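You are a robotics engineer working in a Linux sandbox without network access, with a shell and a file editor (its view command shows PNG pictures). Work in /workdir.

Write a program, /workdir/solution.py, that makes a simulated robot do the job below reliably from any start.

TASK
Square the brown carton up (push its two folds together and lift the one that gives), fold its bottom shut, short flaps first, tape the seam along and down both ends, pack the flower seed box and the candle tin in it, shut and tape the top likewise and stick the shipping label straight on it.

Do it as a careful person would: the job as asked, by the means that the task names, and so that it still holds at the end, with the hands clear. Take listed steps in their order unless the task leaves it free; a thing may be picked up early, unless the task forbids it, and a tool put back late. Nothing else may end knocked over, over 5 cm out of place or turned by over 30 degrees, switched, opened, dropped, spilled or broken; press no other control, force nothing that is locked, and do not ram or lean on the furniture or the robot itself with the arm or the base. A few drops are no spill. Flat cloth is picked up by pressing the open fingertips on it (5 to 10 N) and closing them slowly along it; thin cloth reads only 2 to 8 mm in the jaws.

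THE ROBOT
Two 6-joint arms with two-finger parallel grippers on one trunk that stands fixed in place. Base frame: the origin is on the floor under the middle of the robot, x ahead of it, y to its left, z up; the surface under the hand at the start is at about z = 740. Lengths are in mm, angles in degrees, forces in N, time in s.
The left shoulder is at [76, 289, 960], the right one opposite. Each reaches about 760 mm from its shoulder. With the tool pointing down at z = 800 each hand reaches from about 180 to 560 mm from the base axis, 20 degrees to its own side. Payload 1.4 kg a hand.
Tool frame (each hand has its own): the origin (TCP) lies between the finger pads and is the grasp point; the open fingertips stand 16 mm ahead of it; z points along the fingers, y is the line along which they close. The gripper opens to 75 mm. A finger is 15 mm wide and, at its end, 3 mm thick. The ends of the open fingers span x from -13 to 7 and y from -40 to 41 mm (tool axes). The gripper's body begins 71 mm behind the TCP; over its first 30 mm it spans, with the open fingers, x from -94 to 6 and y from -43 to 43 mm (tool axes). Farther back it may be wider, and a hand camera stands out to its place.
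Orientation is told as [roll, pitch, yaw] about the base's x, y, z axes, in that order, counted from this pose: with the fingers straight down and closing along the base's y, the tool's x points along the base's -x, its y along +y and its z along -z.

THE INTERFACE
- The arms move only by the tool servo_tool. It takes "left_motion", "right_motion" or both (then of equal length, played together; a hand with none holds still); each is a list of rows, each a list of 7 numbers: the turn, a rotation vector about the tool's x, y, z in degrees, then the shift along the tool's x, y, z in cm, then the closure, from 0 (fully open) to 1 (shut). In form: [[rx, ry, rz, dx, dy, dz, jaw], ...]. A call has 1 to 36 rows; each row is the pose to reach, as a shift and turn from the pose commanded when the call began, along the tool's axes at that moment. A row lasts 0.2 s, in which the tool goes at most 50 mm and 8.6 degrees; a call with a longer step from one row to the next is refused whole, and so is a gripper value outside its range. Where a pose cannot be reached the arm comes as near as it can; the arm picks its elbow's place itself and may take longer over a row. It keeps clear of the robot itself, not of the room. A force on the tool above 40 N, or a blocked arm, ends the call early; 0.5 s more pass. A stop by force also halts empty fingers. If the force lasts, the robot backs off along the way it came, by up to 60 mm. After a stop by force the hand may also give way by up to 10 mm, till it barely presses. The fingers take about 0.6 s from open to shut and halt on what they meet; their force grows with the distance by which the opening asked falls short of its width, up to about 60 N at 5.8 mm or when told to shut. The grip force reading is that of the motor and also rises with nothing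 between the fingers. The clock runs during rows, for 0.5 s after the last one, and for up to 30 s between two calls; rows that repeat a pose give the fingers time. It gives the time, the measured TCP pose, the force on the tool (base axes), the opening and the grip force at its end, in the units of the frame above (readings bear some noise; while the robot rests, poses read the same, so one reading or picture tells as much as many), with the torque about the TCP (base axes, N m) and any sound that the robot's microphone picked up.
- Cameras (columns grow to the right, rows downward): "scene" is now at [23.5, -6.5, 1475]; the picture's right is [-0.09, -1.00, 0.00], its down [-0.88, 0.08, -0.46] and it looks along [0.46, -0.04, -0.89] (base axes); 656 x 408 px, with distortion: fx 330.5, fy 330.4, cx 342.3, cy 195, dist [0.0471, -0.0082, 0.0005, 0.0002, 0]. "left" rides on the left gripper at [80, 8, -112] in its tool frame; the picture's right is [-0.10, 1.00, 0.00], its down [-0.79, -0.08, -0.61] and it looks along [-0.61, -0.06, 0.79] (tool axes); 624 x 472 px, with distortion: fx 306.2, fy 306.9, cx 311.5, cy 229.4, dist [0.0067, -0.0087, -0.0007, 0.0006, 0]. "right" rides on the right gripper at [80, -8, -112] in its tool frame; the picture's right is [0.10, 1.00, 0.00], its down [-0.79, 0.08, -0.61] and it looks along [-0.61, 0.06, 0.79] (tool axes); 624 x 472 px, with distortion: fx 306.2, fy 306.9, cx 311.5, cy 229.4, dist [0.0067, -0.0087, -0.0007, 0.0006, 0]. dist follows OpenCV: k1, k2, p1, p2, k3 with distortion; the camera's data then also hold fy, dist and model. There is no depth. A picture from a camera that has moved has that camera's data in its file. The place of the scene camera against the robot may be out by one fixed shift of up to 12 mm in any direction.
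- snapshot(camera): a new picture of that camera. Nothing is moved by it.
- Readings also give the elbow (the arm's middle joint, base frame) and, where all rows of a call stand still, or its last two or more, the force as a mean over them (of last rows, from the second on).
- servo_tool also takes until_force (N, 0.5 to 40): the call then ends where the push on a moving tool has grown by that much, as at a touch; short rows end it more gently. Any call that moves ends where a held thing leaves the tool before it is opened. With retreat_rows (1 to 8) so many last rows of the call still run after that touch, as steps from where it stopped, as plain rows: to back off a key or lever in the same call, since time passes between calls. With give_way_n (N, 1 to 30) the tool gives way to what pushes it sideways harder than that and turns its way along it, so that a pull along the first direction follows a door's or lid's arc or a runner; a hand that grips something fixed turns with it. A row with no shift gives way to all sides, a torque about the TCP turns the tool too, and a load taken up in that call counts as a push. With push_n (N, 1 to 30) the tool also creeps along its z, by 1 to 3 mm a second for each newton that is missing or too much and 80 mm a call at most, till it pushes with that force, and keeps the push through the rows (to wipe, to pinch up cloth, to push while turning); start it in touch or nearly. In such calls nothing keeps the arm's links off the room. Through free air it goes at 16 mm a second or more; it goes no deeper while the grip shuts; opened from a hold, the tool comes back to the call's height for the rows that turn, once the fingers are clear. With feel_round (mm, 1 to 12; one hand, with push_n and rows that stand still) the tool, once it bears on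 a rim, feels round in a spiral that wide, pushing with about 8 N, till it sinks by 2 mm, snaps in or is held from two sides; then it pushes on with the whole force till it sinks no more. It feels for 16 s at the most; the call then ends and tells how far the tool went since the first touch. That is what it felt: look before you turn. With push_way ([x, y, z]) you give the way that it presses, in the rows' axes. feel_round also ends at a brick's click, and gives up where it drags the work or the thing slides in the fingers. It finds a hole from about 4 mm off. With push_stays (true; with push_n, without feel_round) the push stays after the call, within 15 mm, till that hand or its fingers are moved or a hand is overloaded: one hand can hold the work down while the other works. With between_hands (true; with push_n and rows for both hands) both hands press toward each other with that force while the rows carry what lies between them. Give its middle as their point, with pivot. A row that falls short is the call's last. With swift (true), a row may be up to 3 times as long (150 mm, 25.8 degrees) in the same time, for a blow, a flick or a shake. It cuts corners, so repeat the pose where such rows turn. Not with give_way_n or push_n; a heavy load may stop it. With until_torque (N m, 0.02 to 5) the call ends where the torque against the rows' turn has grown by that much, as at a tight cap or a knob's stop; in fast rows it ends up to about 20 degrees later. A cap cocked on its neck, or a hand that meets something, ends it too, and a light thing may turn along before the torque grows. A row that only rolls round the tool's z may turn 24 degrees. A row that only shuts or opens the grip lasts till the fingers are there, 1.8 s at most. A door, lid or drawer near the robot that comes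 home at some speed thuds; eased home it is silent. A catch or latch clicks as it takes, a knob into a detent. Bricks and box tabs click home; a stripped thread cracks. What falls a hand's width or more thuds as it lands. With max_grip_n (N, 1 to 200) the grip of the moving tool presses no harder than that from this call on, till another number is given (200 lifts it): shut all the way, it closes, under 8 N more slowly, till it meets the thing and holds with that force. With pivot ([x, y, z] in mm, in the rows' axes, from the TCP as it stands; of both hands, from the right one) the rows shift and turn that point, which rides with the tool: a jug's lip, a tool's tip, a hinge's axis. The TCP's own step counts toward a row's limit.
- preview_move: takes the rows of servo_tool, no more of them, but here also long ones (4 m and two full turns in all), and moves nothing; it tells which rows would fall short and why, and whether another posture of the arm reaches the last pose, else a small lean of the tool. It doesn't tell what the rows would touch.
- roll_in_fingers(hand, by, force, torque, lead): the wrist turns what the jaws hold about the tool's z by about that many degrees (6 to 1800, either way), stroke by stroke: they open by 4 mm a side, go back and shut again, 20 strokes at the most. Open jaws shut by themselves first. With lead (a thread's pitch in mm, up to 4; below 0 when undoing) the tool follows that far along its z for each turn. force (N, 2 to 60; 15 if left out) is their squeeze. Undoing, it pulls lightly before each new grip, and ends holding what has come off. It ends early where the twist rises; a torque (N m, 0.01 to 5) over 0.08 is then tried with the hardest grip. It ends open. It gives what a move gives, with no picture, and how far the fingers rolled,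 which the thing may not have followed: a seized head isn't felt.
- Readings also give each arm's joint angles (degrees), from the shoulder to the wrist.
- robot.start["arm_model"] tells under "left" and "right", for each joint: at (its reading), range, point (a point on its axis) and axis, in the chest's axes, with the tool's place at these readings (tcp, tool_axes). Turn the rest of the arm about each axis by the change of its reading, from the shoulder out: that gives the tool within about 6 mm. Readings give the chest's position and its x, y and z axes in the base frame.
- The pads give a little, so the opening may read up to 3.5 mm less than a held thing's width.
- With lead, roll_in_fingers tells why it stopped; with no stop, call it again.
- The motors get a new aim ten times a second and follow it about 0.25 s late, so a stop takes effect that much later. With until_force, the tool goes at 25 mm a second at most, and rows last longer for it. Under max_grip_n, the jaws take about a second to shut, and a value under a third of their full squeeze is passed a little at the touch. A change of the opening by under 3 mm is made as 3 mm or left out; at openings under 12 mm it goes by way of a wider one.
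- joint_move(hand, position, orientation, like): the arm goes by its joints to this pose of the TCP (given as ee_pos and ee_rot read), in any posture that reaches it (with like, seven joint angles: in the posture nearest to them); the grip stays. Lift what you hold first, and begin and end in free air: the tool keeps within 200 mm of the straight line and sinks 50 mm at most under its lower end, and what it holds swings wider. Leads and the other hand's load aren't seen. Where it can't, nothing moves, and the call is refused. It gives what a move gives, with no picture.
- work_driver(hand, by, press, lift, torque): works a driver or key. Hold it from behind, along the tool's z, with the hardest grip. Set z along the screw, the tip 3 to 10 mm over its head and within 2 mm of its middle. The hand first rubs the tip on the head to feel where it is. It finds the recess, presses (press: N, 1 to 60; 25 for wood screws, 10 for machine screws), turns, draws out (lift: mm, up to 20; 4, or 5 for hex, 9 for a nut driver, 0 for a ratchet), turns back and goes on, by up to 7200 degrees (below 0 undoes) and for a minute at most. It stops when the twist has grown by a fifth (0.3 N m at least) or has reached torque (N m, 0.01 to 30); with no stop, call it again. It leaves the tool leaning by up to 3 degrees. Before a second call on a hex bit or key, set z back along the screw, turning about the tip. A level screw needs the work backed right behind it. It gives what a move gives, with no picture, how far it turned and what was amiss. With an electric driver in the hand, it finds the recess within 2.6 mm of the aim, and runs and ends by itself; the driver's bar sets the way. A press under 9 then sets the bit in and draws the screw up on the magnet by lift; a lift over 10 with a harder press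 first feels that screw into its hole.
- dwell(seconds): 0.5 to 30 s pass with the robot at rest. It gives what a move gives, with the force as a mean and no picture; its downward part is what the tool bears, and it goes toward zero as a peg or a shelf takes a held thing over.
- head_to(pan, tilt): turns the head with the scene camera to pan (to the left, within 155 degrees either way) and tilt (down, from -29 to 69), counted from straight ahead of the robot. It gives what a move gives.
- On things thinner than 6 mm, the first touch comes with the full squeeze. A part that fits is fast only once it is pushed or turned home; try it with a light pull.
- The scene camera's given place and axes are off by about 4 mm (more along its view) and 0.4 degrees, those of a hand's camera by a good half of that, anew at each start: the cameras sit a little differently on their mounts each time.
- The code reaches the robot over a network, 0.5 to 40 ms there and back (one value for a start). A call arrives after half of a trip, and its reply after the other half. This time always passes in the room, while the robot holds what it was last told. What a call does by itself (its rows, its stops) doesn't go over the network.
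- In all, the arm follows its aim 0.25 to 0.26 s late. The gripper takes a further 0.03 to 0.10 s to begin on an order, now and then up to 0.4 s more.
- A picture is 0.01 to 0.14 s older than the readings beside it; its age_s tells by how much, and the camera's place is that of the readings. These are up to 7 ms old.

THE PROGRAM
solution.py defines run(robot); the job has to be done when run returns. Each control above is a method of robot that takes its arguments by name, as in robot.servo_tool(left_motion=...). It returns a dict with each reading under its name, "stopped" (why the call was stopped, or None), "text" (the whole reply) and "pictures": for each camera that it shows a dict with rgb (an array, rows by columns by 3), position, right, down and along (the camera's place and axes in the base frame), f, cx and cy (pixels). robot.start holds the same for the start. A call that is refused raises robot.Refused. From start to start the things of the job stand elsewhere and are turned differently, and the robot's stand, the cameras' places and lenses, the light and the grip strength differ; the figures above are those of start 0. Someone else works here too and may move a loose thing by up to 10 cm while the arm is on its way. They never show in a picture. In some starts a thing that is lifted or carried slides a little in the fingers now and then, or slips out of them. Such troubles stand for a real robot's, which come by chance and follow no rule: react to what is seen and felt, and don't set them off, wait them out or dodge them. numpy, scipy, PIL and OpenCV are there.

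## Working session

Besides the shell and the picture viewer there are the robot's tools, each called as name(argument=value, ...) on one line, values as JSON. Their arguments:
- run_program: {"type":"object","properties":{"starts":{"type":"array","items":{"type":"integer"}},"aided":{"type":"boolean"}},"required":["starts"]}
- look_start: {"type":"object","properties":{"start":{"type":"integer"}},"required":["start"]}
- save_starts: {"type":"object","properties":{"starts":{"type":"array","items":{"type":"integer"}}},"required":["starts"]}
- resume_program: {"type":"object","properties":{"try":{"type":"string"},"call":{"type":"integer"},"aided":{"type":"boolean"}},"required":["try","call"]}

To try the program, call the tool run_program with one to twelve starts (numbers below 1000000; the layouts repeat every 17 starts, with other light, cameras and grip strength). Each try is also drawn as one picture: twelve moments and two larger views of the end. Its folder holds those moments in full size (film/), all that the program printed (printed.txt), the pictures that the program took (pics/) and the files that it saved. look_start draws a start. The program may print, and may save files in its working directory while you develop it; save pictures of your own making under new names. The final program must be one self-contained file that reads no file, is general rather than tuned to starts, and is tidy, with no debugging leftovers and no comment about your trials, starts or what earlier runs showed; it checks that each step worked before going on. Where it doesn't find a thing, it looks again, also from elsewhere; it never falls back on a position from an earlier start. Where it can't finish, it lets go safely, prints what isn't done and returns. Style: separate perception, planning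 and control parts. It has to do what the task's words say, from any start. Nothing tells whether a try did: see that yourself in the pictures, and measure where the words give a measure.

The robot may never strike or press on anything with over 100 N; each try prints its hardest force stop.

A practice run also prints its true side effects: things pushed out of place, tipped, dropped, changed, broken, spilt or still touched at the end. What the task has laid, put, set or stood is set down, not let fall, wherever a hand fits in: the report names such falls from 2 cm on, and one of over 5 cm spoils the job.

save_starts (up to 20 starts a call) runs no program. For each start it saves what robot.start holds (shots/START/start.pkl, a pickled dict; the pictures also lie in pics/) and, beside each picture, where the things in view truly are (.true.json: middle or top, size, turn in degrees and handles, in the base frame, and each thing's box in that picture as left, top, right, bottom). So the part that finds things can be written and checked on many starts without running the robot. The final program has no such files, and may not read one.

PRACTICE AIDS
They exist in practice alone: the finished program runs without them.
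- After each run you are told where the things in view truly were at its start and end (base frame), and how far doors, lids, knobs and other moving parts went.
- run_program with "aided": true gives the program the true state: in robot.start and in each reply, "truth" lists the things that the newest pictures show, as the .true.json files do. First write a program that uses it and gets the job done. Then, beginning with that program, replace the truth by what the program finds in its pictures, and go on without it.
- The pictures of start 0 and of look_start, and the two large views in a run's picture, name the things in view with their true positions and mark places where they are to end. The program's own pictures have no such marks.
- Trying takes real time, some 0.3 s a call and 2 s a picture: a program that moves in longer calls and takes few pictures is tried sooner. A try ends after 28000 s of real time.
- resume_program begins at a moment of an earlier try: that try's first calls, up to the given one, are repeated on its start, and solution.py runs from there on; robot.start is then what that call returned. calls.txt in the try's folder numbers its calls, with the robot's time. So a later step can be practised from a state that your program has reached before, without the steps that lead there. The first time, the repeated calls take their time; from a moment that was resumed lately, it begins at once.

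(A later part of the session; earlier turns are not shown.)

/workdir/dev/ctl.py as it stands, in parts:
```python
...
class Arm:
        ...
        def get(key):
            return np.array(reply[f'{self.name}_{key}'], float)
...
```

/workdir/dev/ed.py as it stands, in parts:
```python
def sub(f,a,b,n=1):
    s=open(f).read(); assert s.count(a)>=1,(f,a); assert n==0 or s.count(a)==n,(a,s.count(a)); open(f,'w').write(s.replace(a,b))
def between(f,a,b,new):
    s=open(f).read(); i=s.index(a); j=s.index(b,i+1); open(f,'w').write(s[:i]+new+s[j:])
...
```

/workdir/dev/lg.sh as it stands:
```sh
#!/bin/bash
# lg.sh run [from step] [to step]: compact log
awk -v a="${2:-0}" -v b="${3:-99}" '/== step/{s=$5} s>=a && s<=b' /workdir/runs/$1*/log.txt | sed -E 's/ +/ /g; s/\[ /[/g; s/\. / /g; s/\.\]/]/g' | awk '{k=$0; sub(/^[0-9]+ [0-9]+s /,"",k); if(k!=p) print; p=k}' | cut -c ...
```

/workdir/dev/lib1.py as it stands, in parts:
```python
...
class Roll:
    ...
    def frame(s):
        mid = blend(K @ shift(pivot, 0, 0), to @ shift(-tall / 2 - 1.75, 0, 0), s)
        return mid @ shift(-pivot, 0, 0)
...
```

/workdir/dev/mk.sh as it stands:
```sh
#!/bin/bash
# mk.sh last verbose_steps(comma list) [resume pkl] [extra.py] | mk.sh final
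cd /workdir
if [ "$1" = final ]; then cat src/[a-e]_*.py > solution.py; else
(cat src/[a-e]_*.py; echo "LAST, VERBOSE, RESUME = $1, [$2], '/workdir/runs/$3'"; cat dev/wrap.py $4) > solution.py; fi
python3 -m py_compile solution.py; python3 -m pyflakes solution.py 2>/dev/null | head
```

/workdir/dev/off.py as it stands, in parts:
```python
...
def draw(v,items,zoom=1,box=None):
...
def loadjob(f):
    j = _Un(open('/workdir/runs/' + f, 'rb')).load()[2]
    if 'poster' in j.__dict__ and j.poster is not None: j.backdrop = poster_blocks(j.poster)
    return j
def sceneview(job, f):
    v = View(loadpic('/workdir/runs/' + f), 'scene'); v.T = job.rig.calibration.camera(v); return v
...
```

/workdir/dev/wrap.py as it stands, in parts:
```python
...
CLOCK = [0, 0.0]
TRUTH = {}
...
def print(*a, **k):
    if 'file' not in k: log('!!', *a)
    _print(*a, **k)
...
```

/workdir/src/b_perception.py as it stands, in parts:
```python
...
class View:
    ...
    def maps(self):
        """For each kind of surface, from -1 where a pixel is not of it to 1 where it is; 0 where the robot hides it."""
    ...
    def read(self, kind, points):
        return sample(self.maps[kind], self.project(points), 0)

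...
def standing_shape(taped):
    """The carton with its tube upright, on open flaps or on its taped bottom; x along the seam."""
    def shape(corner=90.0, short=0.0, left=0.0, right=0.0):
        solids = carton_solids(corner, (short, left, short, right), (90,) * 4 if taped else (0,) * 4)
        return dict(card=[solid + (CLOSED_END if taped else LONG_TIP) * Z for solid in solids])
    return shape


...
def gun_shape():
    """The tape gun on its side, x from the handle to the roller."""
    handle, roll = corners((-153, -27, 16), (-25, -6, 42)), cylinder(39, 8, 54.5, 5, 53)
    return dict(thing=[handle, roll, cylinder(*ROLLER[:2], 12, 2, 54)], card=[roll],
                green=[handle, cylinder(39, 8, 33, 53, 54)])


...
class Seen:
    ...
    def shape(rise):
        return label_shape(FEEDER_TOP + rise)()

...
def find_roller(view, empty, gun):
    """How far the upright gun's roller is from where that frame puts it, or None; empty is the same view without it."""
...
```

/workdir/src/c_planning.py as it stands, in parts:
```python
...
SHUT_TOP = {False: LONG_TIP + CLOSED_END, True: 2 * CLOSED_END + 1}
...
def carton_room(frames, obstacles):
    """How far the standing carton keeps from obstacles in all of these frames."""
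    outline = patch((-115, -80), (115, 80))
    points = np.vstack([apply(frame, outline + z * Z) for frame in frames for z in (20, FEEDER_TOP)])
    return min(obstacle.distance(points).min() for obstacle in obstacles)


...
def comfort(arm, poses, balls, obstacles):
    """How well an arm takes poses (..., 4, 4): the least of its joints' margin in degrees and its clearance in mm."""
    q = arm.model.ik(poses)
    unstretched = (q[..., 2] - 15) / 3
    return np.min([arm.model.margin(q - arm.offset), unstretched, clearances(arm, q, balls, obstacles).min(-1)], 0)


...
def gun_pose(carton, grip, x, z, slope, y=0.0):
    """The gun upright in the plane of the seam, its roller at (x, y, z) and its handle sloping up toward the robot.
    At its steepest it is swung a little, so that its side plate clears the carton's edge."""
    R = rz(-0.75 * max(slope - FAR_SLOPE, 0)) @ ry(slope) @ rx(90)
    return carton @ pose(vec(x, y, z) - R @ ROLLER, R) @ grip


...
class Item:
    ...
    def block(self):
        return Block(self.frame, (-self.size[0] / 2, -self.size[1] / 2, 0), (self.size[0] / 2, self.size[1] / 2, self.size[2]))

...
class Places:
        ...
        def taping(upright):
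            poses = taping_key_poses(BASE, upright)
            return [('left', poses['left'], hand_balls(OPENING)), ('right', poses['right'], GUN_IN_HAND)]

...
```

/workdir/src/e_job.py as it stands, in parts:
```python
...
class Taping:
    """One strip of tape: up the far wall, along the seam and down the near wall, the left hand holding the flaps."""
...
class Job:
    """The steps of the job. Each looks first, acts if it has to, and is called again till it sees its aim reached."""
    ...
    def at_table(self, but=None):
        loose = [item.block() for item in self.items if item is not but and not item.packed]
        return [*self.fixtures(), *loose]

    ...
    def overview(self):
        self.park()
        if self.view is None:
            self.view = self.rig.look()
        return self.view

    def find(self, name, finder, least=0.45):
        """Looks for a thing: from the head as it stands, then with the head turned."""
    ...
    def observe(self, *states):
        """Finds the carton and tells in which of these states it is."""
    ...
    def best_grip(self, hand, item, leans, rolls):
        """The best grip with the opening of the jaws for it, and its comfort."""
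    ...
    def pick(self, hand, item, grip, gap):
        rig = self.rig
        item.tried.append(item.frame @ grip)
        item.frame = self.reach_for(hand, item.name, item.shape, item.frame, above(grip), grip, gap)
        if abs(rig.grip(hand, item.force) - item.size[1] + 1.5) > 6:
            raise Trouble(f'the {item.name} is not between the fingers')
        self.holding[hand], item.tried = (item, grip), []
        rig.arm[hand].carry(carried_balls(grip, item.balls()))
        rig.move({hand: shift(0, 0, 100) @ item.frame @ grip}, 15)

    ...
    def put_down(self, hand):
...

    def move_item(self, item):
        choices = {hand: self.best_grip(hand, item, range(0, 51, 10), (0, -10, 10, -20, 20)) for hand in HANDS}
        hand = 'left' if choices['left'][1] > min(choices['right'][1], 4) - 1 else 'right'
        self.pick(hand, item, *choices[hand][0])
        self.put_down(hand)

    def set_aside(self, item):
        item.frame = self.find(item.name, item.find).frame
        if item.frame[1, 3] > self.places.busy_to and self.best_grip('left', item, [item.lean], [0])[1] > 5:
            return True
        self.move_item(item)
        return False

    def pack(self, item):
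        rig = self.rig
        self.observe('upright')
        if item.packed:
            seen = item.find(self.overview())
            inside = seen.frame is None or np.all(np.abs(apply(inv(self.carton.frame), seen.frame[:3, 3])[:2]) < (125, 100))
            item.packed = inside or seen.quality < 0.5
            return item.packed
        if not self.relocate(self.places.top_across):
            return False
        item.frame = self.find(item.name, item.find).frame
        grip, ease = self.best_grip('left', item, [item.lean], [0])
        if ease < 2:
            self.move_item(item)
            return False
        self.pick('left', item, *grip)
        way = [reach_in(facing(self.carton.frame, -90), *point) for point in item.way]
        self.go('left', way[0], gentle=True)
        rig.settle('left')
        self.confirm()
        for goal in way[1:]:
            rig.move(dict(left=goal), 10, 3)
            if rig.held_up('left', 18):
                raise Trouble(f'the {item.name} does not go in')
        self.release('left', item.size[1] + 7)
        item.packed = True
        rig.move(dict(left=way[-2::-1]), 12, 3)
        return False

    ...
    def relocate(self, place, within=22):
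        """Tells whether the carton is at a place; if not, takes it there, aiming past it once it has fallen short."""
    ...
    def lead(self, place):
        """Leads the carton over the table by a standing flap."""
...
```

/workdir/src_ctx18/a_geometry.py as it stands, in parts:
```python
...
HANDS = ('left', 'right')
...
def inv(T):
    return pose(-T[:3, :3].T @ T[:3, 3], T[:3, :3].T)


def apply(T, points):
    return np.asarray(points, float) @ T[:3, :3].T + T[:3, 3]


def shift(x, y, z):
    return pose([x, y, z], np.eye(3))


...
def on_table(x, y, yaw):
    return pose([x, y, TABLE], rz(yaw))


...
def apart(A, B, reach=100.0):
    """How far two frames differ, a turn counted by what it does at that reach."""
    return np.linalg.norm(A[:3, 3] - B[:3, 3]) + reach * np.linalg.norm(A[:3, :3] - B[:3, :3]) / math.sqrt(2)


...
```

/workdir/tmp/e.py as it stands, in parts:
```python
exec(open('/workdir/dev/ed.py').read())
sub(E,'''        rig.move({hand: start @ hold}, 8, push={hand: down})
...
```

```bash
cd /workdir && grep -v "pic " runs/135_start184/log.txt | sed -E 's/ +/ /g' | cut -c1-420 | head -70; ls runs/135_start184/pics | grep png | tr '\n' ' '
```

```text
1007 1027s == step 15 tape the top
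1008 1027s find carton [ 424.5 -109.8 13.3] [94. 88. 50. 53.] q0.92
1008 1027s find tape gun [ 592.4 -643.2 -12.4] [0.] q0.75
1010 1031s held_up 0,2,-5
1018 1034s approach right tape gun [ 607.7 -644.8 -12.4]
1030 1044s grip right 22.1 18.4 -2,1,-3
1032 1046s grip right 21.8 59.0 -2,1,-3
1037 1050s held_up 2,-2,12
1043 1066s held_up -1,3,3
1047 1068s refit q0.39 d32
1047 1068s roller off [ 6.5 -0.4 5.8]
1048 1068s refit q0.91 d0
1050 1072s held_up 1,0,0
1062 1079s roll 133 -60 [132. -1. -59.] 
1065 1079s GUN model [559. -51. 936.] x [0.267, 0.045, -0.963] z [0.17, -0.985, 0.001] true {'centre': [561.0, -77.0, 944.0], 'size': [307.0, 125.0, 58.0], 'yaw': 28.0, 'tilt': 95, 'foot_top_z': [777.0, 1110.0], 'handles': [[521.0, -92.0, 1028.0]]} F [ 2.4 0.5 -3.7] w 21.8
1067 1080s roll 123 -64 [130. -1. -63.] 
1069 1082s roll 125 -64 [126. 0. -62.] r
1071 1083s HEARD snap, rip
1071 1083s roll 125 -60 [126. 0. -60.] sr
1073 1084s roll 125 -55 [126. 0. -56.] 
1075 1084s roll 125 -48 [125. 0. -51.] 
1077 1085s roll 125 -41 [126. -0. -44.] r
1080 1085s GUN model [556. -51. 951.] x [0.254, 0.035, -0.967] z [0.159, -0.987, 0.006] true {'centre': [560.0, -76.0, 959.0], 'size': [307.0, 125.0, 58.0], 'yaw': 26.0, 'tilt': 95, 'foot_top_z': [792.0, 1126.0], 'handles': [[519.0, -91.0, 1044.0]]} F [ 5.4 1.7 -5.7] w 21.8
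1082 1086s roll 125 -34 [127. -1. -38.] 
1084 1088s roll 125 -27 [127. -1. -32.] 
1086 1089s roll 125 -21 [127. -2. -23.] r
1088 1090s roll 127 -10 [133. -2. -11.] 
1090 1091s roll 127 16 [131. 1. 16.] 
1092 1092s roll 102 16 [106. 2. 15.] 
1095 1092s GUN model [ 518. -55. 1010.] x [0.35, 0.073, -0.934] z [0.23, -0.973, 0.01] true {'centre': [519.0, -79.0, 1017.0], 'size': [307.0, 125.0, 58.0], 'yaw': 26.0, 'tilt': 94, 'foot_top_z': [850.0, 1184.0], 'handles': [[472.0, -98.0, 1098.0]]} F [ 4.3 -1.1 -3. ] w 21.8
1097 1093s roll 102 9 [105. -1. 7.] 
1099 1095s roll 102 9 [101. -0. 3.] r
1101 1096s roll 90 9 [89. -0. 3.] r
1104 1096s GUN model [502. -61. 998.] x [0.35, 0.069, -0.934] z [0.224, -0.974, 0.012] true {'centre': [504.0, -84.0, 1007.0], 'size': [307.0, 125.0, 58.0], 'yaw': 26.0, 'tilt': 94, 'foot_top_z': [840.0, 1174.0], 'handles': [[456.0, -104.0, 1087.0]]} F [ 3. -0.4 1.8] w 21.8
1106 1097s roll 78 9 [76. 2. 2.] 
1108 1098s roll 66 9 [62. 1. 2.] 
1111 1098s GUN model [472. -68. 997.] x [0.37, 0.081, -0.925] z [0.227, -0.974, 0.005] true {'centre': [474.0, -91.0, 1007.0], 'size': [307.0, 125.0, 58.0], 'yaw': 26.0, 'tilt': 94, 'foot_top_z': [840.0, 1174.0], 'handles': [[425.0, -111.0, 1086.0]]} F [-0.4 1.1 0.5] w 21.8
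1113 1098s roll 58 9 [55. 0. 2.] 
1115 1100s roll 58 20 [60. 1. 15.] 
1117 1102s roll 142 20 [145. -0. 26.] 
1119 1104s roll 102 16 [104. -1. 14.] r
1122 1104s GUN model [ 518. -59. 1009.] x [0.341, 0.075, -0.937] z [0.228, -0.974, 0.005] true {'centre': [519.0, -82.0, 1016.0], 'size': [307.0, 125.0, 58.0], 'yaw': 27.0, 'tilt': 94, 'foot_top_z': [849.0, 1184.0], 'handles': [[473.0, -102.0, 1097.0]]} F [ 1.3 -0.7 -3.1] w 21.8
1124 1105s roll 102 9 [105. 0. 6.] 
1126 1106s roll 102 9 [100. -2. 3.] r
1128 1107s roll 90 9 [89. -1. 2.] 
1131 1107s GUN model [503. -62. 997.] x [0.35, 0.067, -0.934] z [0.222, -0.975, 0.013] true {'centre': [504.0, -85.0, 1007.0], 'size': [307.0, 125.0, 58.0], 'yaw': 26.0, 'tilt': 94, 'foot_top_z': [840.0, 1174.0], 'handles': [[457.0, -104.0, 1087.0]]} F [ 3.7 -0.6 4.8] w 21.8
1133 1108s roll 78 9 [79. -1. 2.] 
1135 1109s roll 66 9 [67. 1. 2.] 
1138 1109s GUN model [475. -67. 997.] x [0.382, 0.08, -0.921] z [0.224, -0.975, 0.008] true {'centre': [476.0, -90.0, 1007.0], 'size': [307.0, 125.0, 58.0], 'yaw': 25.0, 'tilt': 94, 'foot_top_z': [840.0, 1174.0], 'handles': [[426.0, -110.0, 1085.0]]} F [ 1.4 -1.2 3.6] w 21.8
1140 1110s roll 58 9 [57. 1. 2.] 
1142 1111s roll 58 20 [60. 1. 15.] 
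1144 1114s roll 142 20 [147. 1. 28.] 
1154 1118s roll 133 -60 [135. 2. -63.] 
1157 1118s GUN model [562. -48. 932.] x [0.261, 0.052, -0.964] z [0.179, -0.984, -0.005] true {'centre': [564.0, -73.0, 940.0], 'size': [307.0, 125.0, 58.0], 'yaw': 30.0, 'tilt': 95, 'foot_top_z': [774.0, 1107.0], 'handles': [[524.0, -90.0, 1025.0]]} F [ 1.2 0.3 -4.5] w 21.8
1159 1119s roll 123 -64 [130. -1. -69.] 
1161 1121s roll 125 -64 [123. 2. -64.] r
1163 1122s HEARD snap, rip
1163 1122s roll 125 -60 [123. 1. -61.] sr
1165 1122s roll 125 -55 [123. 1. -56.] 
1167 1124s roll 125 -48 [123. 1. -49.] r
1169 1124s roll 125 -41 [123. -1. -47.] 
1171 1125s roll 125 -34 [123. 0. -41.] 
1173 1126s roll 125 -27 [123. -1. -36.] 
1175 1127s roll 125 -21 [124. 0. -30.] 
1177 1128s roll 125 -15 [124. -2. -18.] r
1179 1130s roll 127 -10 [131. -3. -17.] 
1181 1131s roll 127 16 [127. -0. 16.] 
1183 1132s roll 102 16 [102. 1. 11.] 
1185 1133s roll 102 9 [101. 0. 4.] 
1187 1134s roll 102 9 [99. -1. 2.] 
1061_scene.png 1062_scene.png 1072_right.png 1076_right.png 1101_scene.png 1102_scene.png 1117_scene.png 1118_right.png 1119_left.png 1132_scene.png 1133_right.png 1134_left.png 1147_scene.png 1148_right.png 1149_left.png 1156_scene.png 1157_right.png 1158_left.png 1163_scene.png 1164_right.png 1165_left.png 1174_scene.png 1175_right.png 1176_left.png 1183_scene.png 1184_right.png 1185_left.png 1190_scene.png 1191_right.png 1192_left.png 1209_scene.png 1210_right.png 1211_left.png 
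```

```bash
cd /workdir && P=runs/135_start184/pics; python3 dev/show.py tmp/a.png 3 1 $P/1148_right.png $P/1149_left.png $P/1147_scene.png $P/1119_left.png $P/1165_left.png $P/1101_scene.png; cat dev/off.py | cut -c1-250; grep -n "^class View" -A62 src/b_perception.py;  sed -n 226,251p src/b_perception.py
```

```text
import pickle, json, glob, sys, os, time
for f in sorted(glob.glob('/workdir/src/[a-e]_*.py')): exec(compile(open(f).read(), f, 'exec'))
exec(open('/workdir/dev/model.py').read())
np.set_printoptions(precision=1,suppress=True,linewidth=170)
M={h:ArmModel(MODEL[h],vec(0.1,0,960.1)) for h in HANDS}
_b=open('/workdir/dev/base.py').read(); exec(_b[_b.index('def loadpic'):])
def draw(v,items,zoom=1,box=None):
    im=cv2.resize(v.rgb,None,fx=zoom,fy=zoom,interpolation=cv2.INTER_CUBIC)
    for layers,frame in items:
        for kind,solids in layers.items():
            m=np.zeros(im.shape[:2],np.uint8)
            for s in solids: cv2.fillConvexPoly(m,cv2.convexHull((((v.project(apply(frame,s))+.5)*zoom-.5)*16).astype(np.int32)),1,shift=4)
            im[(m-cv2.erode(m,np.ones((3,3),np.uint8),borderValue=1))>0]=dict(card=(255,0,0),thing=(0,0,255),green=(255,255,0)).get(kind,(255,0,255))
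    if box is not None: im=im[int(box[1]*zoom):int(box[3]*zoom),int(box[0]*zoom):int(box[2]*zoom)]
    return im.copy()
def crop(v,layers,frame,size=330,pad=12):
    p=v.project(apply(frame,np.vstack([s for ss in layers.values() for s in ss]))); c=(p.min(0)+p.max(0))/2; r=np.ptp(p,axis=0).max()/2+pad
    lo=np.maximum(c-r,0); return draw(v,[(layers,frame)],size/2/r,(*lo,*(lo+2*r)))
class _Un(pickle.Unpickler):
    def persistent_load(s, n): return None if n in ('robot', 'None') else globals()[n]
def loadjob(f):
    j = _Un(open('/workdir/runs/' + f, 'rb')).load()[2]
    if 'poster' in j.__dict__ and j.poster is not None: j.backdrop = poster_blocks(j.poster)
    return j
def sceneview(job, f):
    v = View(loadpic('/workdir/runs/' + f), 'scene'); v.T = job.rig.calibration.camera(v); return v
def calviews(run):
    """batches of (views, true flat carton frame) of a run"""
    import re
    job = loadjob(run + '/state0.pkl'); d = f'/workdir/runs/{run}/pics/'
    mount = {h: inv(job.rig.arm[h].reading) @ View(loadpic(d + f'000_{h}.png'), h).told for h in HANDS}
    fs = sorted(glob.glob(d + '*.png'), key=lambda f: int(os.path.basename(f).split('_')[0]))[3:]
    kinds = ''.join(os.path.basename(f).split('_')[1][0] for f in fs); out = []
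    truths = []
    for l in open(f'/workdir/runs/{run}/log.txt'):
        m = re.search(r'c\[(-?\d+), (-?\d+), \d+\] y(-?\d+)', l)
        if m: last = [float(x) for x in m.groups()]
        if ' add ' in l: truths.append(last)
    for m, t in zip(re.finditer('l{3,}r{3,}s', kinds), truths):
        vs = []
        for f in fs[m.start():m.end()]:
            n = os.path.basename(f)[:-4].split('_')[1]; v = View(loadpic(f), n)
            if n != 'scene': v.tool = v.told @ inv(mount[n])
            vs.append(v)
        out.append((vs[-1:] + vs[:-1], on_table(*t)))
    return job, out
def picat(run, call):
    """file of the last picture taken up to that call"""
    n = sum(1 for l in open(f'/workdir/runs/{run}/calls.txt') if l.split()[0].isdigit() and int(l.split()[0]) <= call and 'snapshot' in l)
    fs = sorted(glob.glob(f'/workdir/runs/{run}/pics/*.png'), key=lambda f: int(os.path.basename(f).split('_')[0]))
    total = sum('snapshot' in l for l in open(f'/workdir/runs/{run}/calls.txt'))
    return fs[len(fs) - 1 - (total - n)][len('/workdir/runs/'):]
def handview(job, run, call):
    f = picat(run, call); n = os.path.basename(f)[:-4].split('_')[1]; v = View(loadpic('/workdir/runs/' + f), n)
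    if n != 'scene':
        j0 = loadjob(run + '/state0.pkl')
        v.tool = v.told @ inv(inv(j0.rig.arm[n].reading) @ View(loadpic(f'/workdir/runs/{run}/pics/000_{n}.png'), n).told)
    v.T = job.rig.calibration.camera(v); return v
26:class View:
27-    """A picture with its camera: projects points, casts rays and tells what its pixels look like."""
28-
29-    def __init__(self, picture, name, tool=None):
30-        self.name, self.tool = name, tool
31-        self.rgb = np.ascontiguousarray(picture['rgb'], np.uint8)
32-        self.K = np.array([[picture['f'], 0, picture['cx']], [0, picture.get('fy', picture['f']), picture['cy']], [0, 0, 1.0]])
33-        self.dist = np.array(picture.get('dist', np.zeros(5)), float)
34-        U, _, Vt = np.linalg.svd(np.column_stack([picture['right'], picture['down'], picture['along']]))
35-        self.T = self.told = pose(picture['position'], U @ Vt)
36-        self.smooth = without_cast(cv2.GaussianBlur(self.rgb.astype(np.float32), (0, 0), 0.7))
37-        r, g, _ = np.moveaxis(self.smooth, -1, 0)
38-        self.warm = (r - g) / (r + g + 10)
39-        self.hidden = np.zeros(self.warm.shape, np.uint8)
40-
41-    @cached_property
42-    def tones(self):
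43-        """Redness, blueness and brightness on a log scale, counted from those of the green table."""
44-        r, g, b = np.moveaxis(np.log(self.smooth + 4), -1, 0)
45-        tones = np.stack([r - g, b - g, g])
46-        table = (np.abs(tones[0] + 0.23) < 0.1) & (np.abs(tones[1] + 0.12) < 0.08) & (g > 3.8)
47-        usual = np.median(tones[:, table], axis=1) if table.sum() > 3000 else vec(-0.22, -0.12, 4.6)
48-        return (tones - usual[:, None, None]).astype(np.float32)
49-
50-    @cached_property
51-    def maps(self):
52-        """For each kind of surface, from -1 where a pixel is not of it to 1 where it is; 0 where the robot hides it."""
53-        red, blue, light = self.tones
54-        brown = 0.35 * red - 0.94 * blue
55-        tint = np.hypot(red, blue)
56-        neutral = 1.6 - np.hypot(red - 0.24, blue - 0.09) / 0.14
57-        paper = cv2.morphologyEx(light, cv2.MORPH_CLOSE, np.ones((5, 5) if self.name == 'scene' else (9, 9), np.uint8))
58-        shaded = np.where((light < -1.0) & (red > 0.2), 0.55, 0)
59-        shares = dict(card=np.maximum(np.minimum(red / 0.45, brown / 0.3), shaded), thing=tint / 0.23, table=1 - tint / 0.23,
60-                      green=np.minimum(-red / 0.12, -blue / 0.14), yellow=(-blue - 0.2) / 0.8, grey=neutral,
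61-                      pale=np.minimum(paper / 0.55, neutral + 0.5), dark=np.minimum(-light / 0.55, neutral + 0.3))
62-        return {name: np.float32(np.clip(5 * share - 2.5, -1, 1) * (self.hidden == 0)) for name, share in shares.items()}
63-
64-    def hide(self, solids):
65-        for solid in solids:
66-            ahead = solid[(solid - self.T[:3, 3]) @ self.T[:3, 2] > 20]
67-            if len(ahead) > 2:
68-                cv2.fillConvexPoly(self.hidden, cv2.convexHull(self.project(ahead).round().astype(np.int32)), 1)
69-
70-    def project(self, points, T=None):
71-        T = self.T if T is None else T
72-        c = (np.asarray(points, float) - T[:3, 3]) @ T[:3, :3]
73-        z = np.maximum(c[..., 2], 1.0)
74-        x, y = c[..., 0] / z, c[..., 1] / z
75-        r2 = np.minimum(x * x + y * y, 4.0)
76-        k1, k2, p1, p2, k3 = self.dist
77-        g = 1 + r2 * (k1 + r2 * (k2 + r2 * k3))
78-        xd = x * g + 2 * p1 * x * y + p2 * (r2 + 2 * x * x)
79-        yd = y * g + p1 * (r2 + 2 * y * y) + 2 * p2 * x * y
80-        return np.stack([self.K[0, 0] * xd + self.K[0, 2], self.K[1, 1] * yd + self.K[1, 2]], -1)
81-
82-    def on_level(self, px, height):
83-        """Where the rays of these pixels are at that height over the table."""
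84-        flat = cv2.undistortPoints(np.asarray(px, float).reshape(-1, 1, 2), self.K, self.dist).reshape(-1, 2)
85-        rays = np.c_[flat, np.ones(len(flat))] @ self.T[:3, :3].T
86-        return self.T[:3, 3] + rays * ((TABLE + height - self.T[2, 3]) / np.minimum(rays[:, 2], -1e-3))[:, None]
87-
88-    def read(self, kind, points):
    def masks(self, layers, frame):
        for kind, solids in layers.items():
            mask = np.zeros(self.maps[kind].shape, np.uint8)
            px = (self.view.project(apply(frame, np.vstack(solids))) - self.low) * self.zoom * 16
            for outline in np.split(px.clip(-1e6, 1e6).astype(np.int32), np.cumsum([len(s) for s in solids[:-1]])):
                cv2.fillConvexPoly(mask, cv2.convexHull(outline), 1, shift=4)
            yield self.maps[kind], mask

    def score(self, layers, frame):
        return sum(cv2.mean(image, mask)[0] * cv2.countNonZero(mask) for image, mask in self.masks(layers, frame))

    def share_seen(self, layers, frame):
        image, mask = next(self.masks(layers, frame))
        return np.count_nonzero(image[mask > 0]) / max(cv2.countNonZero(mask), 1)

    def quality(self, layers, frame):
        """Near 1 where the shape's first layer is filled and the picture shows no more of that kind round it."""
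        inside, rims = [], []
        for image, mask in self.masks(layers, frame):
            rim = cv2.dilate(mask, np.ones((15, 15), np.uint8)) - cv2.dilate(mask, np.ones((5, 5), np.uint8))
            seen = (image != 0).astype(np.uint8)
            enough = cv2.countNonZero(mask & seen) > 0.3 * max(cv2.countNonZero(mask), 50)
            inside.append(cv2.mean(image, mask & seen)[0] if enough else -1)
            rims.append(cv2.mean(image, rim & seen)[0])
        return 0.5 * inside[0] + 0.2 * np.mean(inside) - 0.3 * rims[0]
```

View /workdir/tmp/a.png

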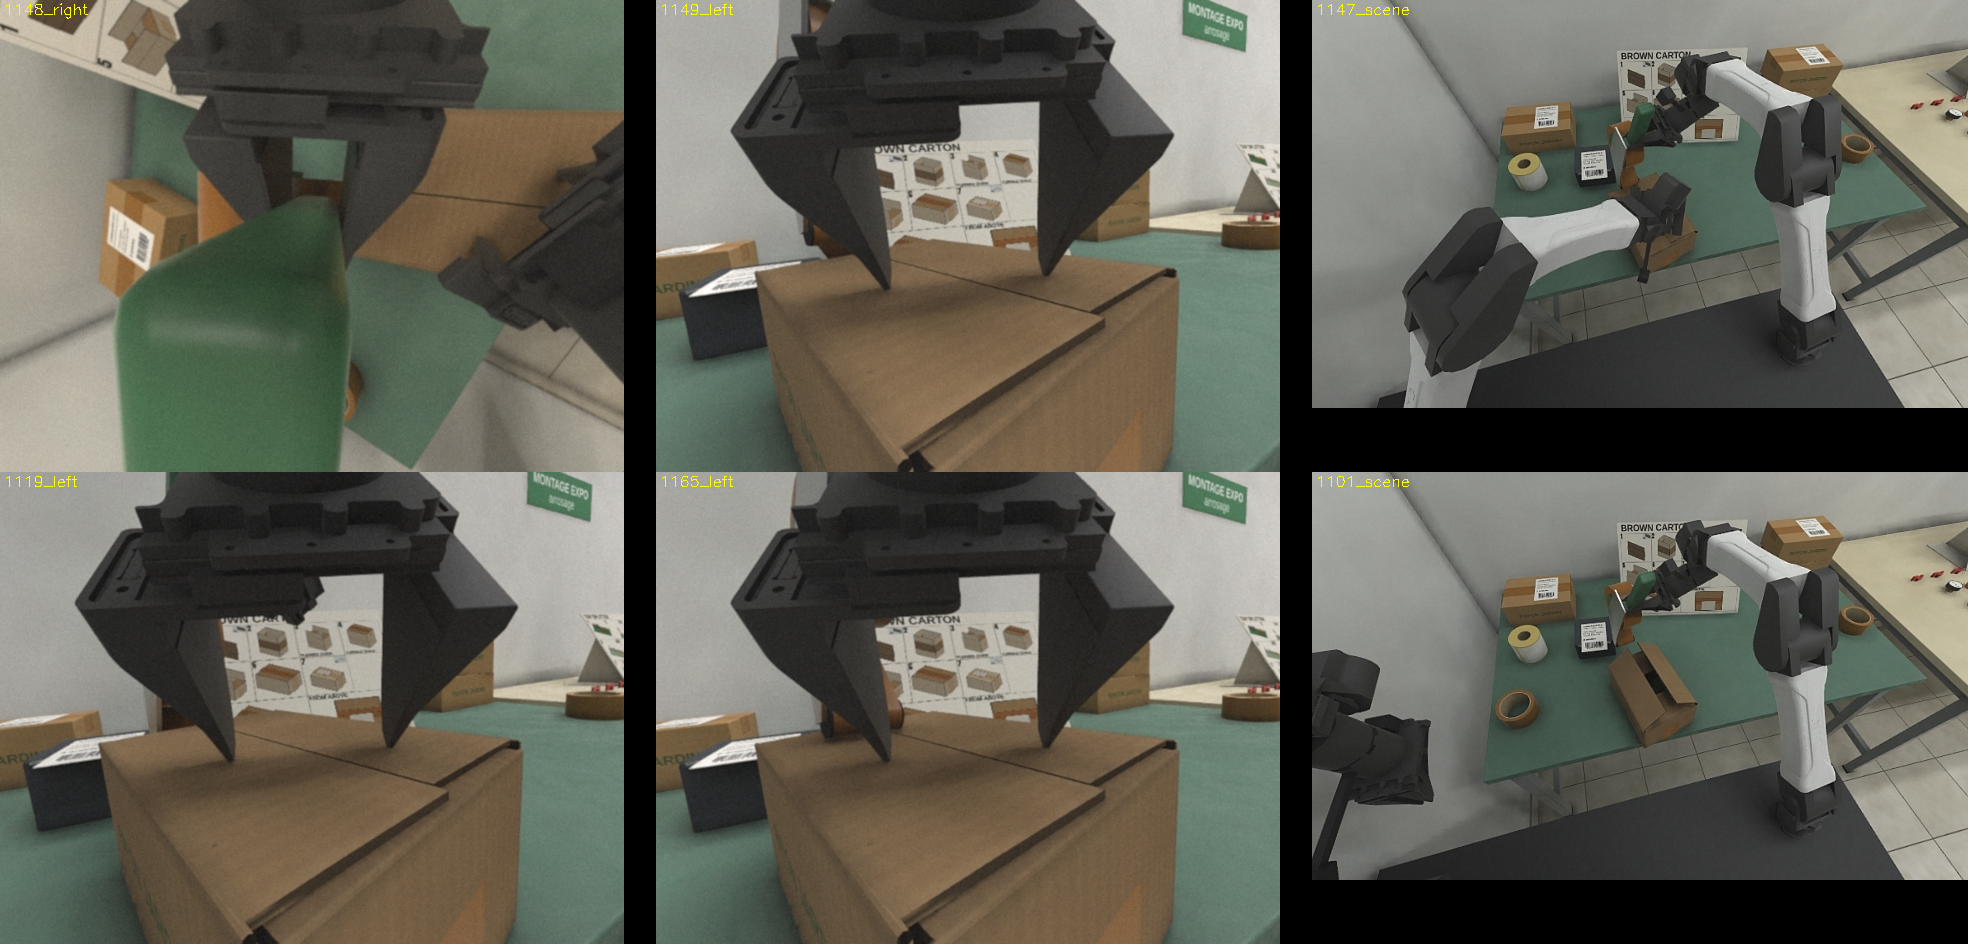

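```bash
cd /workdir && cat > tmp/t.py <<'E'
exec(open('/workdir/dev/off.py').read())
job=loadjob('134_start184/state15.pkl'); carton=on_table(424.5,-109.8,13.3)
gun=gun_pose(carton,np.eye(4),150,SHUT_TOP[True]+25,62)
v=sceneview(job,'135_start184/pics/1101_scene.png'); e=sceneview(job,'135_start184/pics/1062_scene.png')
_r=refine; out=[]
def refine(view,shape,*a,**k):
    s=_r(view,shape,*a,**k); out.append((shape(),s.frame)); return s
print(find_roller(v,e,gun), v.T[:3,3], v.told[:3,3])
box=(280,90,370,200)
a=draw(v,[out[0]],6,box); b=draw(v,[(gun_shape(),gun),(standing_shape(True)(94,88,50,53),carton)],6,box)
m=cv2.resize((v.maps['card']*127+127).astype(np.uint8),None,fx=6,fy=6,interpolation=0)[box[1]*6:box[3]*6,box[0]*6:box[2]*6]
cv2.imwrite('/workdir/tmp/a.png',np.hstack([a,b,np.dstack([m]*3)])[...,::-1])
E
python3 tmp/t.py; grep extended runs/134_start184/log.txt | cut -c1-300
```

```text
None [  26.   -21.2 1481.3] [  32.6  -19.6 1486.2]
56 68s extended [ 545.1 -337.7 -115.3] slllllrrrrr L [ 0.1  0.  -0.4  2.8  0.5 -1.3] [-2.   0.6 -3.6] -3.3 R [ 0.7  0.1  0.5 -1.6  1.4  4.3] [-1.6 -0.7  0.9] -0.6 0.982
223 266s extended [ 437.8 -106.6  -88.6] slllllrrrr L [-0.   0.5  0.2  1.3  0.4 -1.2] [-2.1  1.4 -2.3] -2.2 R [ 0.3 -0.   1.  -2.   1.5  3.7] [-1.4 -1.2  0.9] 0.6 0.98
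```

View /workdir/tmp/a.png

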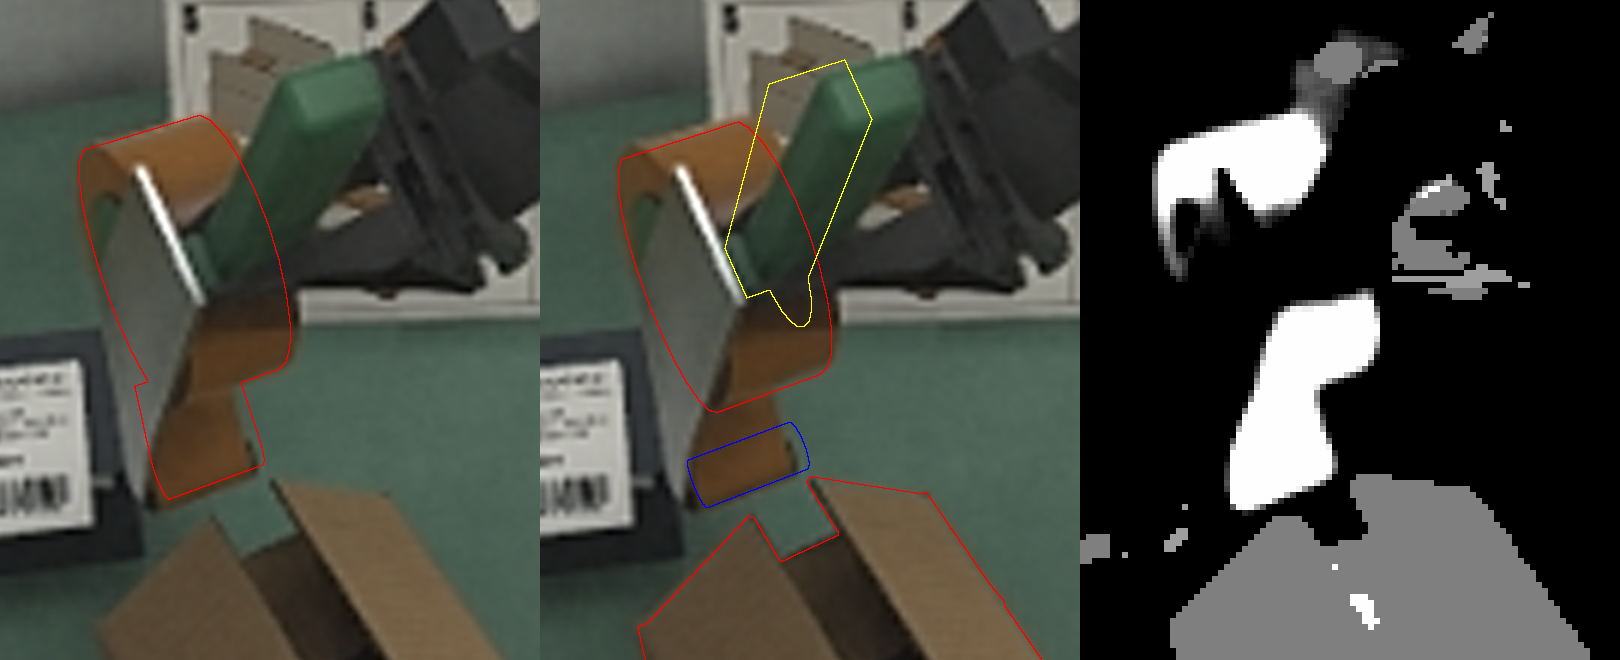

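```bash
cd /workdir && grep -n "^def carton_room" -A62 src/c_planning.py; grep -n "^def choose_place" -A62 src/c_planning.py
```

```text
103:def carton_room(frames, obstacles):
104-    """How far the standing carton keeps from obstacles in all of these frames."""
105-    outline = patch((-115, -80), (115, 80))
106-    points = np.vstack([apply(frame, outline + z * Z) for frame in frames for z in (20, FEEDER_TOP)])
107-    return min(obstacle.distance(points).min() for obstacle in obstacles)
108-
109-
110-def self_room(model, q):
111-    """How far the hand is from where the robot stops it, short of its stand and of its own upper arm."""
112-    guarded = np.array([(0, 30, 0, 22), (0, -30, 0, 22), (-33, 15, -68, 59), (-33, -15, -68, 59), (85, 0, -114, 20), (-44, 0, -150, 49)])
113-    centres = arm_balls(model, q, guarded)[0][..., :len(guarded), :]
114-    joints, shares = model.chain(q)[1], np.linspace(0, 1, 7)[:, None]
115-    upper = joints[..., :1, :] * (1 - shares) + joints[..., 1:2, :] * shares
116-    from_arm = np.linalg.norm(centres[..., None, :] - upper[..., None, :, :], axis=-1).min(-1) - 45
117-    from_foot = np.linalg.norm(np.maximum(centres - model.foot, (-np.inf, -np.inf, 0)), axis=-1) - 54
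118-    return (np.min([STAND.distance(centres), from_arm, from_foot], 0) - guarded[:, 3]).min(-1)
119-
120-
121-def clearances(arm, q, balls, obstacles):
122-    """Distance of an arm from the robot itself and from each obstacle (last axis), for joint angles (..., 6)."""
123-    centres, radii = arm_balls(arm.model, q, balls)
124-    return np.stack([self_room(arm.told, q - arm.offset) - 12, *[(o.distance(centres) - radii).min(-1) for o in obstacles]], -1)
125-
126-
127-def comfort(arm, poses, balls, obstacles):
128-    """How well an arm takes poses (..., 4, 4): the least of its joints' margin in degrees and its clearance in mm."""
129-    q = arm.model.ik(poses)
130-    unstretched = (q[..., 2] - 15) / 3
131-    return np.min([arm.model.margin(q - arm.offset), unstretched, clearances(arm, q, balls, obstacles).min(-1)], 0)
132-
133-
134-def best_of(arm, options, costs, gap, obstacles, enough=10.0):
135-    """Index and comfort of the best among lists of poses; a cost weighs like a degree or mm of comfort."""
136-    ease = comfort(arm, np.array(options), hand_balls(gap), obstacles).min(-1)
137-    best = int(np.argmax(np.minimum(ease, enough) + 2 * np.minimum(ease, 2) - np.asarray(costs, float)))
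138-    return best, ease[best]
139-
140-
141-def find_route(arm, q0, q1, balls, obstacles, margin):
142-    """Joint angles of a free way from q0 to q1 and by how much it misses the margin; a cross-entropy search."""
143-    model = arm.model
144-    ends = np.minimum(clearances(arm, np.array([q0, q1]), balls, obstacles) - 1, margin)
145-    places = model.fk(np.array([q0, q1]))[:, :3, 3]
146-    knots = vec(0, 0.12, 0.37, 0.63, 0.88, 1)
147-    spread = np.array([np.interp(np.linspace(0, 1, 33), knots, w) for w in np.eye(6)]).T
148-    straight = q0 + knots[:, None] * (q1 - q0)
149-    low, high = model.lo + arm.offset + 4, model.hi + arm.offset - 4
150-
151-    def judge(ways):
152-        q = spread @ ways
153-        away = np.linalg.norm(model.fk(q)[..., None, :3, 3] - places, axis=-1)
154-        need = np.minimum((ends + 0.25 * away[..., None]).min(-2), margin)
155-        short = np.maximum(need - clearances(arm, q, balls, obstacles), 0).max(-1)
156-        return short.max(-1), np.sqrt((np.diff(ways, axis=-2) ** 2).sum((-1, -2))) + 4 * short.sum(-1) + 10 * short.max(-1)
157-
158-    best, (miss, _) = straight, judge(straight)
159-    random = np.random.default_rng(0)
160-    for width in (12, 25, 40):
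161-        mean, sigma = straight[1:-1], np.full((4, 6), float(width))
162-        for turn in range(12):
163-            if miss < 2 and (turn == 0 or turn > 4):
164-                break
165-            noise = 0.7 * random.normal(size=(30, 4, 6)) + 0.7 * random.normal(size=(30, 1, 6))
553:def choose_place(arms, table, obstacles, preferred, nearer, yaws, footprint, key_poses):
554-    """The place on the table where the carton has room and both arms reach what is to be done there."""
555-    steps = np.array(list(product(range(-nearer, 61, 10), range(-80, 81, 10), yaws)), float)
556-    frames = np.array([on_table(*(preferred + step)) for step in steps])
557-    points = np.einsum('fij,nj->fni', frames[:, :3, :3], footprint) + frames[:, None, :3, 3]
558-    edge = table.from_edge(points)
559-    inland = np.where(table.room(points) < edge - 6, table.room(points), 99)
560-    worth = 2 * np.minimum(inland - 22, 0).min(1) + 40 * (np.mean(edge > 0, 1) - 1) - np.linalg.norm(steps * (0.05, 0.04, 0.1), axis=1)
561-    worth += 4 * np.min([obstacle.distance(points + FEEDER_TOP * Z).min(1) - 14 for obstacle in obstacles], 0).clip(max=0)
562-    for hand, poses, balls in key_poses:
563-        ease = comfort(arms[hand], frames[:, None] @ np.array(poses), balls, obstacles).min(1)
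564-        worth += np.minimum(ease, 8) + 3 * np.minimum(ease, 3)
565-    return frames[worth.argmax()]
566-
567-
568-def patch(low, high):
569-    """Points on the table that fill a rectangle."""
570-    xs, ys = (np.linspace(a, b, int((b - a) / 25) + 2) for a, b in zip(low, high))
571-    return np.array([(x, y, 0) for x in xs for y in ys])
572-
573-
574-class Places:
575-    """Where the carton is to be for each piece of work."""
576-
577-    def __init__(self, arms, table, obstacles, items):
578-        def choose(preferred, yaws, footprint, *key_poses, nearer=60):
579-            return choose_place(arms, table, obstacles, vec(*preferred), nearer, yaws, footprint, key_poses)
580-
581-        def folding(yaw, short, upright):
582-            fold = Folding(spin(yaw), short, upright)
583-            return [(hand, [spin(-yaw) @ T for T in fold.key_poses(hand)], hand_balls(30)) for hand in HANDS]
584-
585-        def taping(upright):
586-            poses = taping_key_poses(BASE, upright)
587-            return [('left', poses['left'], hand_balls(OPENING)), ('right', poses['right'], GUN_IN_HAND)]
588-
589-        carton = patch((-115, -80), (115, 80))
590-        lifting = [lift_pose(BASE, 280, 0), arc_pose(BASE, 90, 143), arc_pose(BASE, 137, 143)]
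591-        self.flat = choose((405, -115, -90), range(-20, 21, 5), np.vstack([patch((-112, -127), (262, 127)), patch((-150, -20), (295, 20))]),
592-                           ('right', lifting, hand_balls(7)), ('left', [stop_pose(BASE, -150, 3, (40, 15, -10))], hand_balls(0)), nearer=10)
593-        self.bottom_across = choose((400, -125, -90), (0,), carton, *folding(-90, True, False))
594-        self.bottom_along = choose((410, -130, 0), (0,), carton, *folding(0, False, False), *taping(False),
595-                                   *[(hand, [pads(BASE, *p)[hand] for p in TUMBLE], hand_balls(OPENING)) for hand in HANDS])
596-        self.top_across = choose((385, -70, -90), (-8, 0, 8), carton, *folding(-90, True, True),
597-                                 ('left', [reach_in(BASE, *p) for item in items for p in item.way], hand_balls(50)))
598-        self.top_along = choose((420, -110, 0), range(0, 21, 4), carton, *folding(0, False, True), *taping(True))
599-        self.aside = choose((360, -20, 0), (0,), carton)
600-        self.busy_to = max(self.flat[1, 3] + 250, self.top_across[1, 3] + 185)
601-
602-
```

```bash
cd /workdir && grep -n "^def carton_way" -A14 src/c_planning.py; grep -n "^def plan_lead" -A20 src/c_planning.py; grep -h "best_grip" runs/1[12][0-9]_*/log.txt runs/134*/log.txt | awk '$1>600 && $NF<5' | wc -l;  grep "best_grip" runs/1[12][0-9]_*/log.txt runs/134*/log.txt | awk -F: '{split($2,a," "); n=split($2,b," "); if (a[1]>600 && b[n]<2) print $1}' | uniq -c; dev/lg.sh 134_start177 12 12 | head -20
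```

```text
370:def carton_way(start, goal, obstacles):
371-    """Frames that take the standing carton from one frame to another, in a bow if something stands in the way."""
372-    straight = [start, *line(start, goal, 10, 4.5)]
373-    shares = np.sin(np.linspace(0, math.pi, len(straight)))
374-    bows = sorted(product((0, -20, -40), (0, -25, 25, -50, 50)), key=np.linalg.norm)
375-    ways = [[shift(share * x, share * y, 0) @ frame for share, frame in zip(shares, straight)] for x, y in bows]
376-    return np.array(max(ways, key=lambda way: round(min(carton_room(way, obstacles), 18))))
377-
378-
379-def flap_ease(arm, poses, obstacles):
380-    return comfort(arm, poses, hand_balls(35), obstacles)
381-
382-
383-def off_flap(arm, grip, obstacles):
384-    """The pose from which a flap is taken, and to which it is left."""
388:def plan_lead(arms, start, place, grips, tall, obstacles):
389-    """The hand, its grip on a flap and the way by which the carton is best led to a place."""
390-    turn, plans = wrap(yaw_of(place) - yaw_of(start), 180), []
391-    for angle in [a for a in (turn, turn - math.copysign(180, turn)) if abs(a) < 120]:
392-        way = carton_way(start, pose(place[:3, 3], start[:3, :3] @ rz(angle)), obstacles)
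393-        cramped = min(carton_room(way, obstacles) - 12, 0)
394-        poses = way @ np.array(grips)[:, None]
395-        for hand, arm in arms.items():
396-            ends = flap_ease(arm, poses[:, [0, -1], None] @ OFF_FLAP, tall).max(2)
397-            ease = np.c_[flap_ease(arm, poses, tall), ends].min(1)
398-            plans.append((ease.max() + cramped, hand, grips[ease.argmax()], way))
399-    return max(plans, key=lambda plan: plan[0])[1:]
400-
401-
402-def pads(carton, x, z, tilt, out=0.0):
403-    """A pad of each hand on a long wall; the other fingers pass before the near end."""
404-    pitch = ry(np.interp(tilt, (35, 80), (42, 82)))
405-    return {hand: pad(carton, (x, side * (78.3 + out), z), pitch @ rz(-side * 42) @ aim(X, -Z), side * OPENING / 2)
406-            for hand, side in SIDE.items()}
407-
408-
18
      2 runs/127_start167/log.txt
     11 runs/134_start175/log.txt
      2 runs/134_start177/log.txt
876 895s == step 12 pack the flower seed box
876 895s find carton [382.2 -76.7 -91.3] [93 3 5 0] q0.92
876 895s find flower seed box [323.4 280.9 80 ] [] q0.85
876 895s best_grip left flower seed box 15.3
878 902s held_up -1,2,0
882 903s !! trouble: the flower seed box has been moved
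888 911s held_up -1,0,-2
889 911s find carton [382.3 -76.8 -91.5] [93 3 5 1] q0.91
889 911s find flower seed box [347.6 328.3 80.2] [] q0.72
889 911s best_grip left flower seed box -0.9
889 911s best_grip left flower seed box 2.9
889 911s best_grip right flower seed box -4.9
891 915s held_up 4,1,4
895 917s approach left flower seed box [343.2 334.8 80.3]
905 924s grip left 45.2 8.0 1,1,1
911 938s held_up 2,2,1
923 949s held_up -1,-2,-4
924 949s find carton [382 -76.6 -91.4] [93 3 4 0] q0.91
924 949s find flower seed box [320.8 284.5 80.5] [] q0.82
924 949s best_grip left flower seed box 15.3
```

```bash
cd /workdir && python3 - <<'E'
exec(open('dev/ed.py').read())
sub(E,'''        if abs(rig.grip(hand, item.force) - item.size[1] + 1.5) > 6:''','''        if not -7.5 < rig.grip(hand, item.force) - item.size[1] < 4.5 + 15 * abs(grip[2, 1]):''')
between(E,'    def move_item(self, item):','    def set_aside(self','''    def best_hand(self, item):
        """The hand that best takes a thing in any way, with its grip and comfort."""
        choices = {hand: self.best_grip(hand, item, range(0, 51, 10), (0, -10, 10, -20, 20)) for hand in HANDS}
        hand = 'left' if choices['left'][1] > min(choices['right'][1], 4) - 1 else 'right'
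        return hand, *choices[hand]

    def move_item(self, item):
        """Takes a thing to a free spot; where it lies too near the standing carton, that makes room first."""
        if self.state == 'upright' and carton_room([self.carton.frame], [item.block()]) < 60:
            self.lead(away_from(self.carton.frame, item.block(), self.at_table(item)))
            self.observe('upright')
            item.frame = self.find(item.name, item.find).frame
        hand, grip, _ = self.best_hand(item)
        self.pick(hand, item, *grip)
        self.put_down(hand)

''')
sub(E,'''    def pack(self, item):
        rig = self.rig
        self.observe('upright')
        if item.packed:
            seen = item.find(self.overview())
            inside = seen.frame is None or np.all(np.abs(apply(inv(self.carton.frame), seen.frame[:3, 3])[:2]) < (125, 100))
            item.packed = inside or seen.quality < 0.5
            return item.packed
        if not self.relocate(self.places.top_across):
            return False
        item.frame = self.find(item.name, item.find).frame
''','''    def in_carton(self, frame):
        return np.all(np.abs(apply(inv(self.carton.frame), frame[:3, 3])[:2]) < (125, 95))

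    def pack(self, item):
        rig = self.rig
        self.observe('upright')
        seen = item.find(self.overview())
        if seen.quality > 0.5:
            item.packed = self.in_carton(seen.frame)
        if item.packed:
            return True
        if not self.relocate(self.places.top_across):
            return False
        item.frame = self.find(item.name, item.find).frame
''')
sub(C,'''def flap_ease(arm, poses, obstacles):''','''def away_from(carton, thing, obstacles):
    """A place to the side for the standing carton, at which a hand has room at a thing that is now next to it."""
    def worth(frame):
        return min(carton_room([frame], [thing]), 110) + 10 * min(carton_room([frame], obstacles) - 15, 0) - 0.1 * apart(frame, carton)

    return max((shift(0, y, 0) @ carton for y in range(-120, 121, 20)), key=worth)


def flap_ease(arm, poses, obstacles):''')
E
grep -n "^def search" -A22 src/b_perception.py; python3 - <<'E'
import json,glob
for f in sorted(glob.glob('/workdir/shots/*/pics/*scene.true.json')+glob.glob('/workdir/shots/*/*scene.true.json'))[:40]:
    d=json.load(open(f)); d=d if isinstance(d,list) else d.get('things',d)
    for t in d:
        if 'gun' in t['name']: print(t)
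E
```

```text
303:def search(view, shape, frames):
304-    """The best fit of a shape, starting from the most promising of these frames."""
305-    layers, frames = shape(), np.array(frames).reshape(-1, 4, 4)
306-    if not len(frames):
307-        return Seen(None, (), -1.0)
308-    tries = []
309-    for i in np.argsort(-promise(view, layers, frames))[:400]:
310-        if len(tries) < 3 and all(apart(frames[i], frame, 60) > 35 for frame in tries):
311-            tries.append(frames[i])
312-    best = max((refine(view, shape, frame) for frame in tries), key=lambda seen: seen.quality)
313-    return refine(view, shape, best.frame)
314-
315-
316-def around(places, reach, step, yaws):
317-    """Frames on the table in a grid round each place."""
318-    k = np.arange(-reach, reach + 1, step)
319-    turns = [on_table(0, 0, yaw) for yaw in yaws]
320-    return [shift(p[0] + x, p[1] + y, 0) @ turn for p in places for x in k for y in k for turn in turns]
321-
322-
323-def find_carton(view, shape, near, yaws, extra, spread):
324-    """The opened carton near a frame; its outlines at different yaws are alike, so several are fitted."""
325-    layers = shape(*extra)
```

```bash
cd /workdir && cat > dev/x_roll.py <<'E'
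DATA = []
def note(kind, rig, taping=None, shoot=True, **more):
    if shoot:
        more['right'] = rig.robot.snapshot(camera='right')['pictures']['right']
        rig.robot.snapshot(camera='scene')
    DATA.append(dict(kind=kind, call=CLOCK[0], hand=rig.right.pose, truth=dict(TRUTH), grip=taping and taping.grip, carton=taping and taping.carton,
                     top=taping and taping.top, **more))
    TRUTH.pop('green tape gun', 0)
    pickle.dump(DATA, open('roll.pkl', 'wb'))
_roll = Taping.roll
def roll(self, x, z, slope, push=(0, 0, 0), rows=2):
    r = _roll(self, x, z, slope, push, rows)
    if (round(x), z) in ((133, -60), (78, 9), (-50, 9), (-123, -35)): note((round(x), z), self.rig, self)
    return r
Taping.roll = roll
_start = Taping.start
def start(self, empty):
    global find_roller
    plain = find_roller
    def find_roller(view, empty, gun):
        note('start', self.rig, self, gun=gun, **{k: {a: np.copy(getattr(v, a)) for a in ('rgb', 'K', 'dist', 'T', 'hidden')} for k, v in dict(view=view, empty=empty).items()})
        return plain(view, empty, gun)
    try: _start(self, empty)
    finally: find_roller = plain
Taping.start = start
_take, _grip_gun = Job.take_gun, Job.grip_gun
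def take_gun(self): _take(self); note('lifted', self.rig)
def grip_gun(self, *a): _grip_gun(self, *a); note('gripped', self.rig)
Job.take_gun, Job.grip_gun = take_gun, grip_gun
E
dev/mk.sh 17 "" "" dev/x_roll.py
```

```text
(no output)
```

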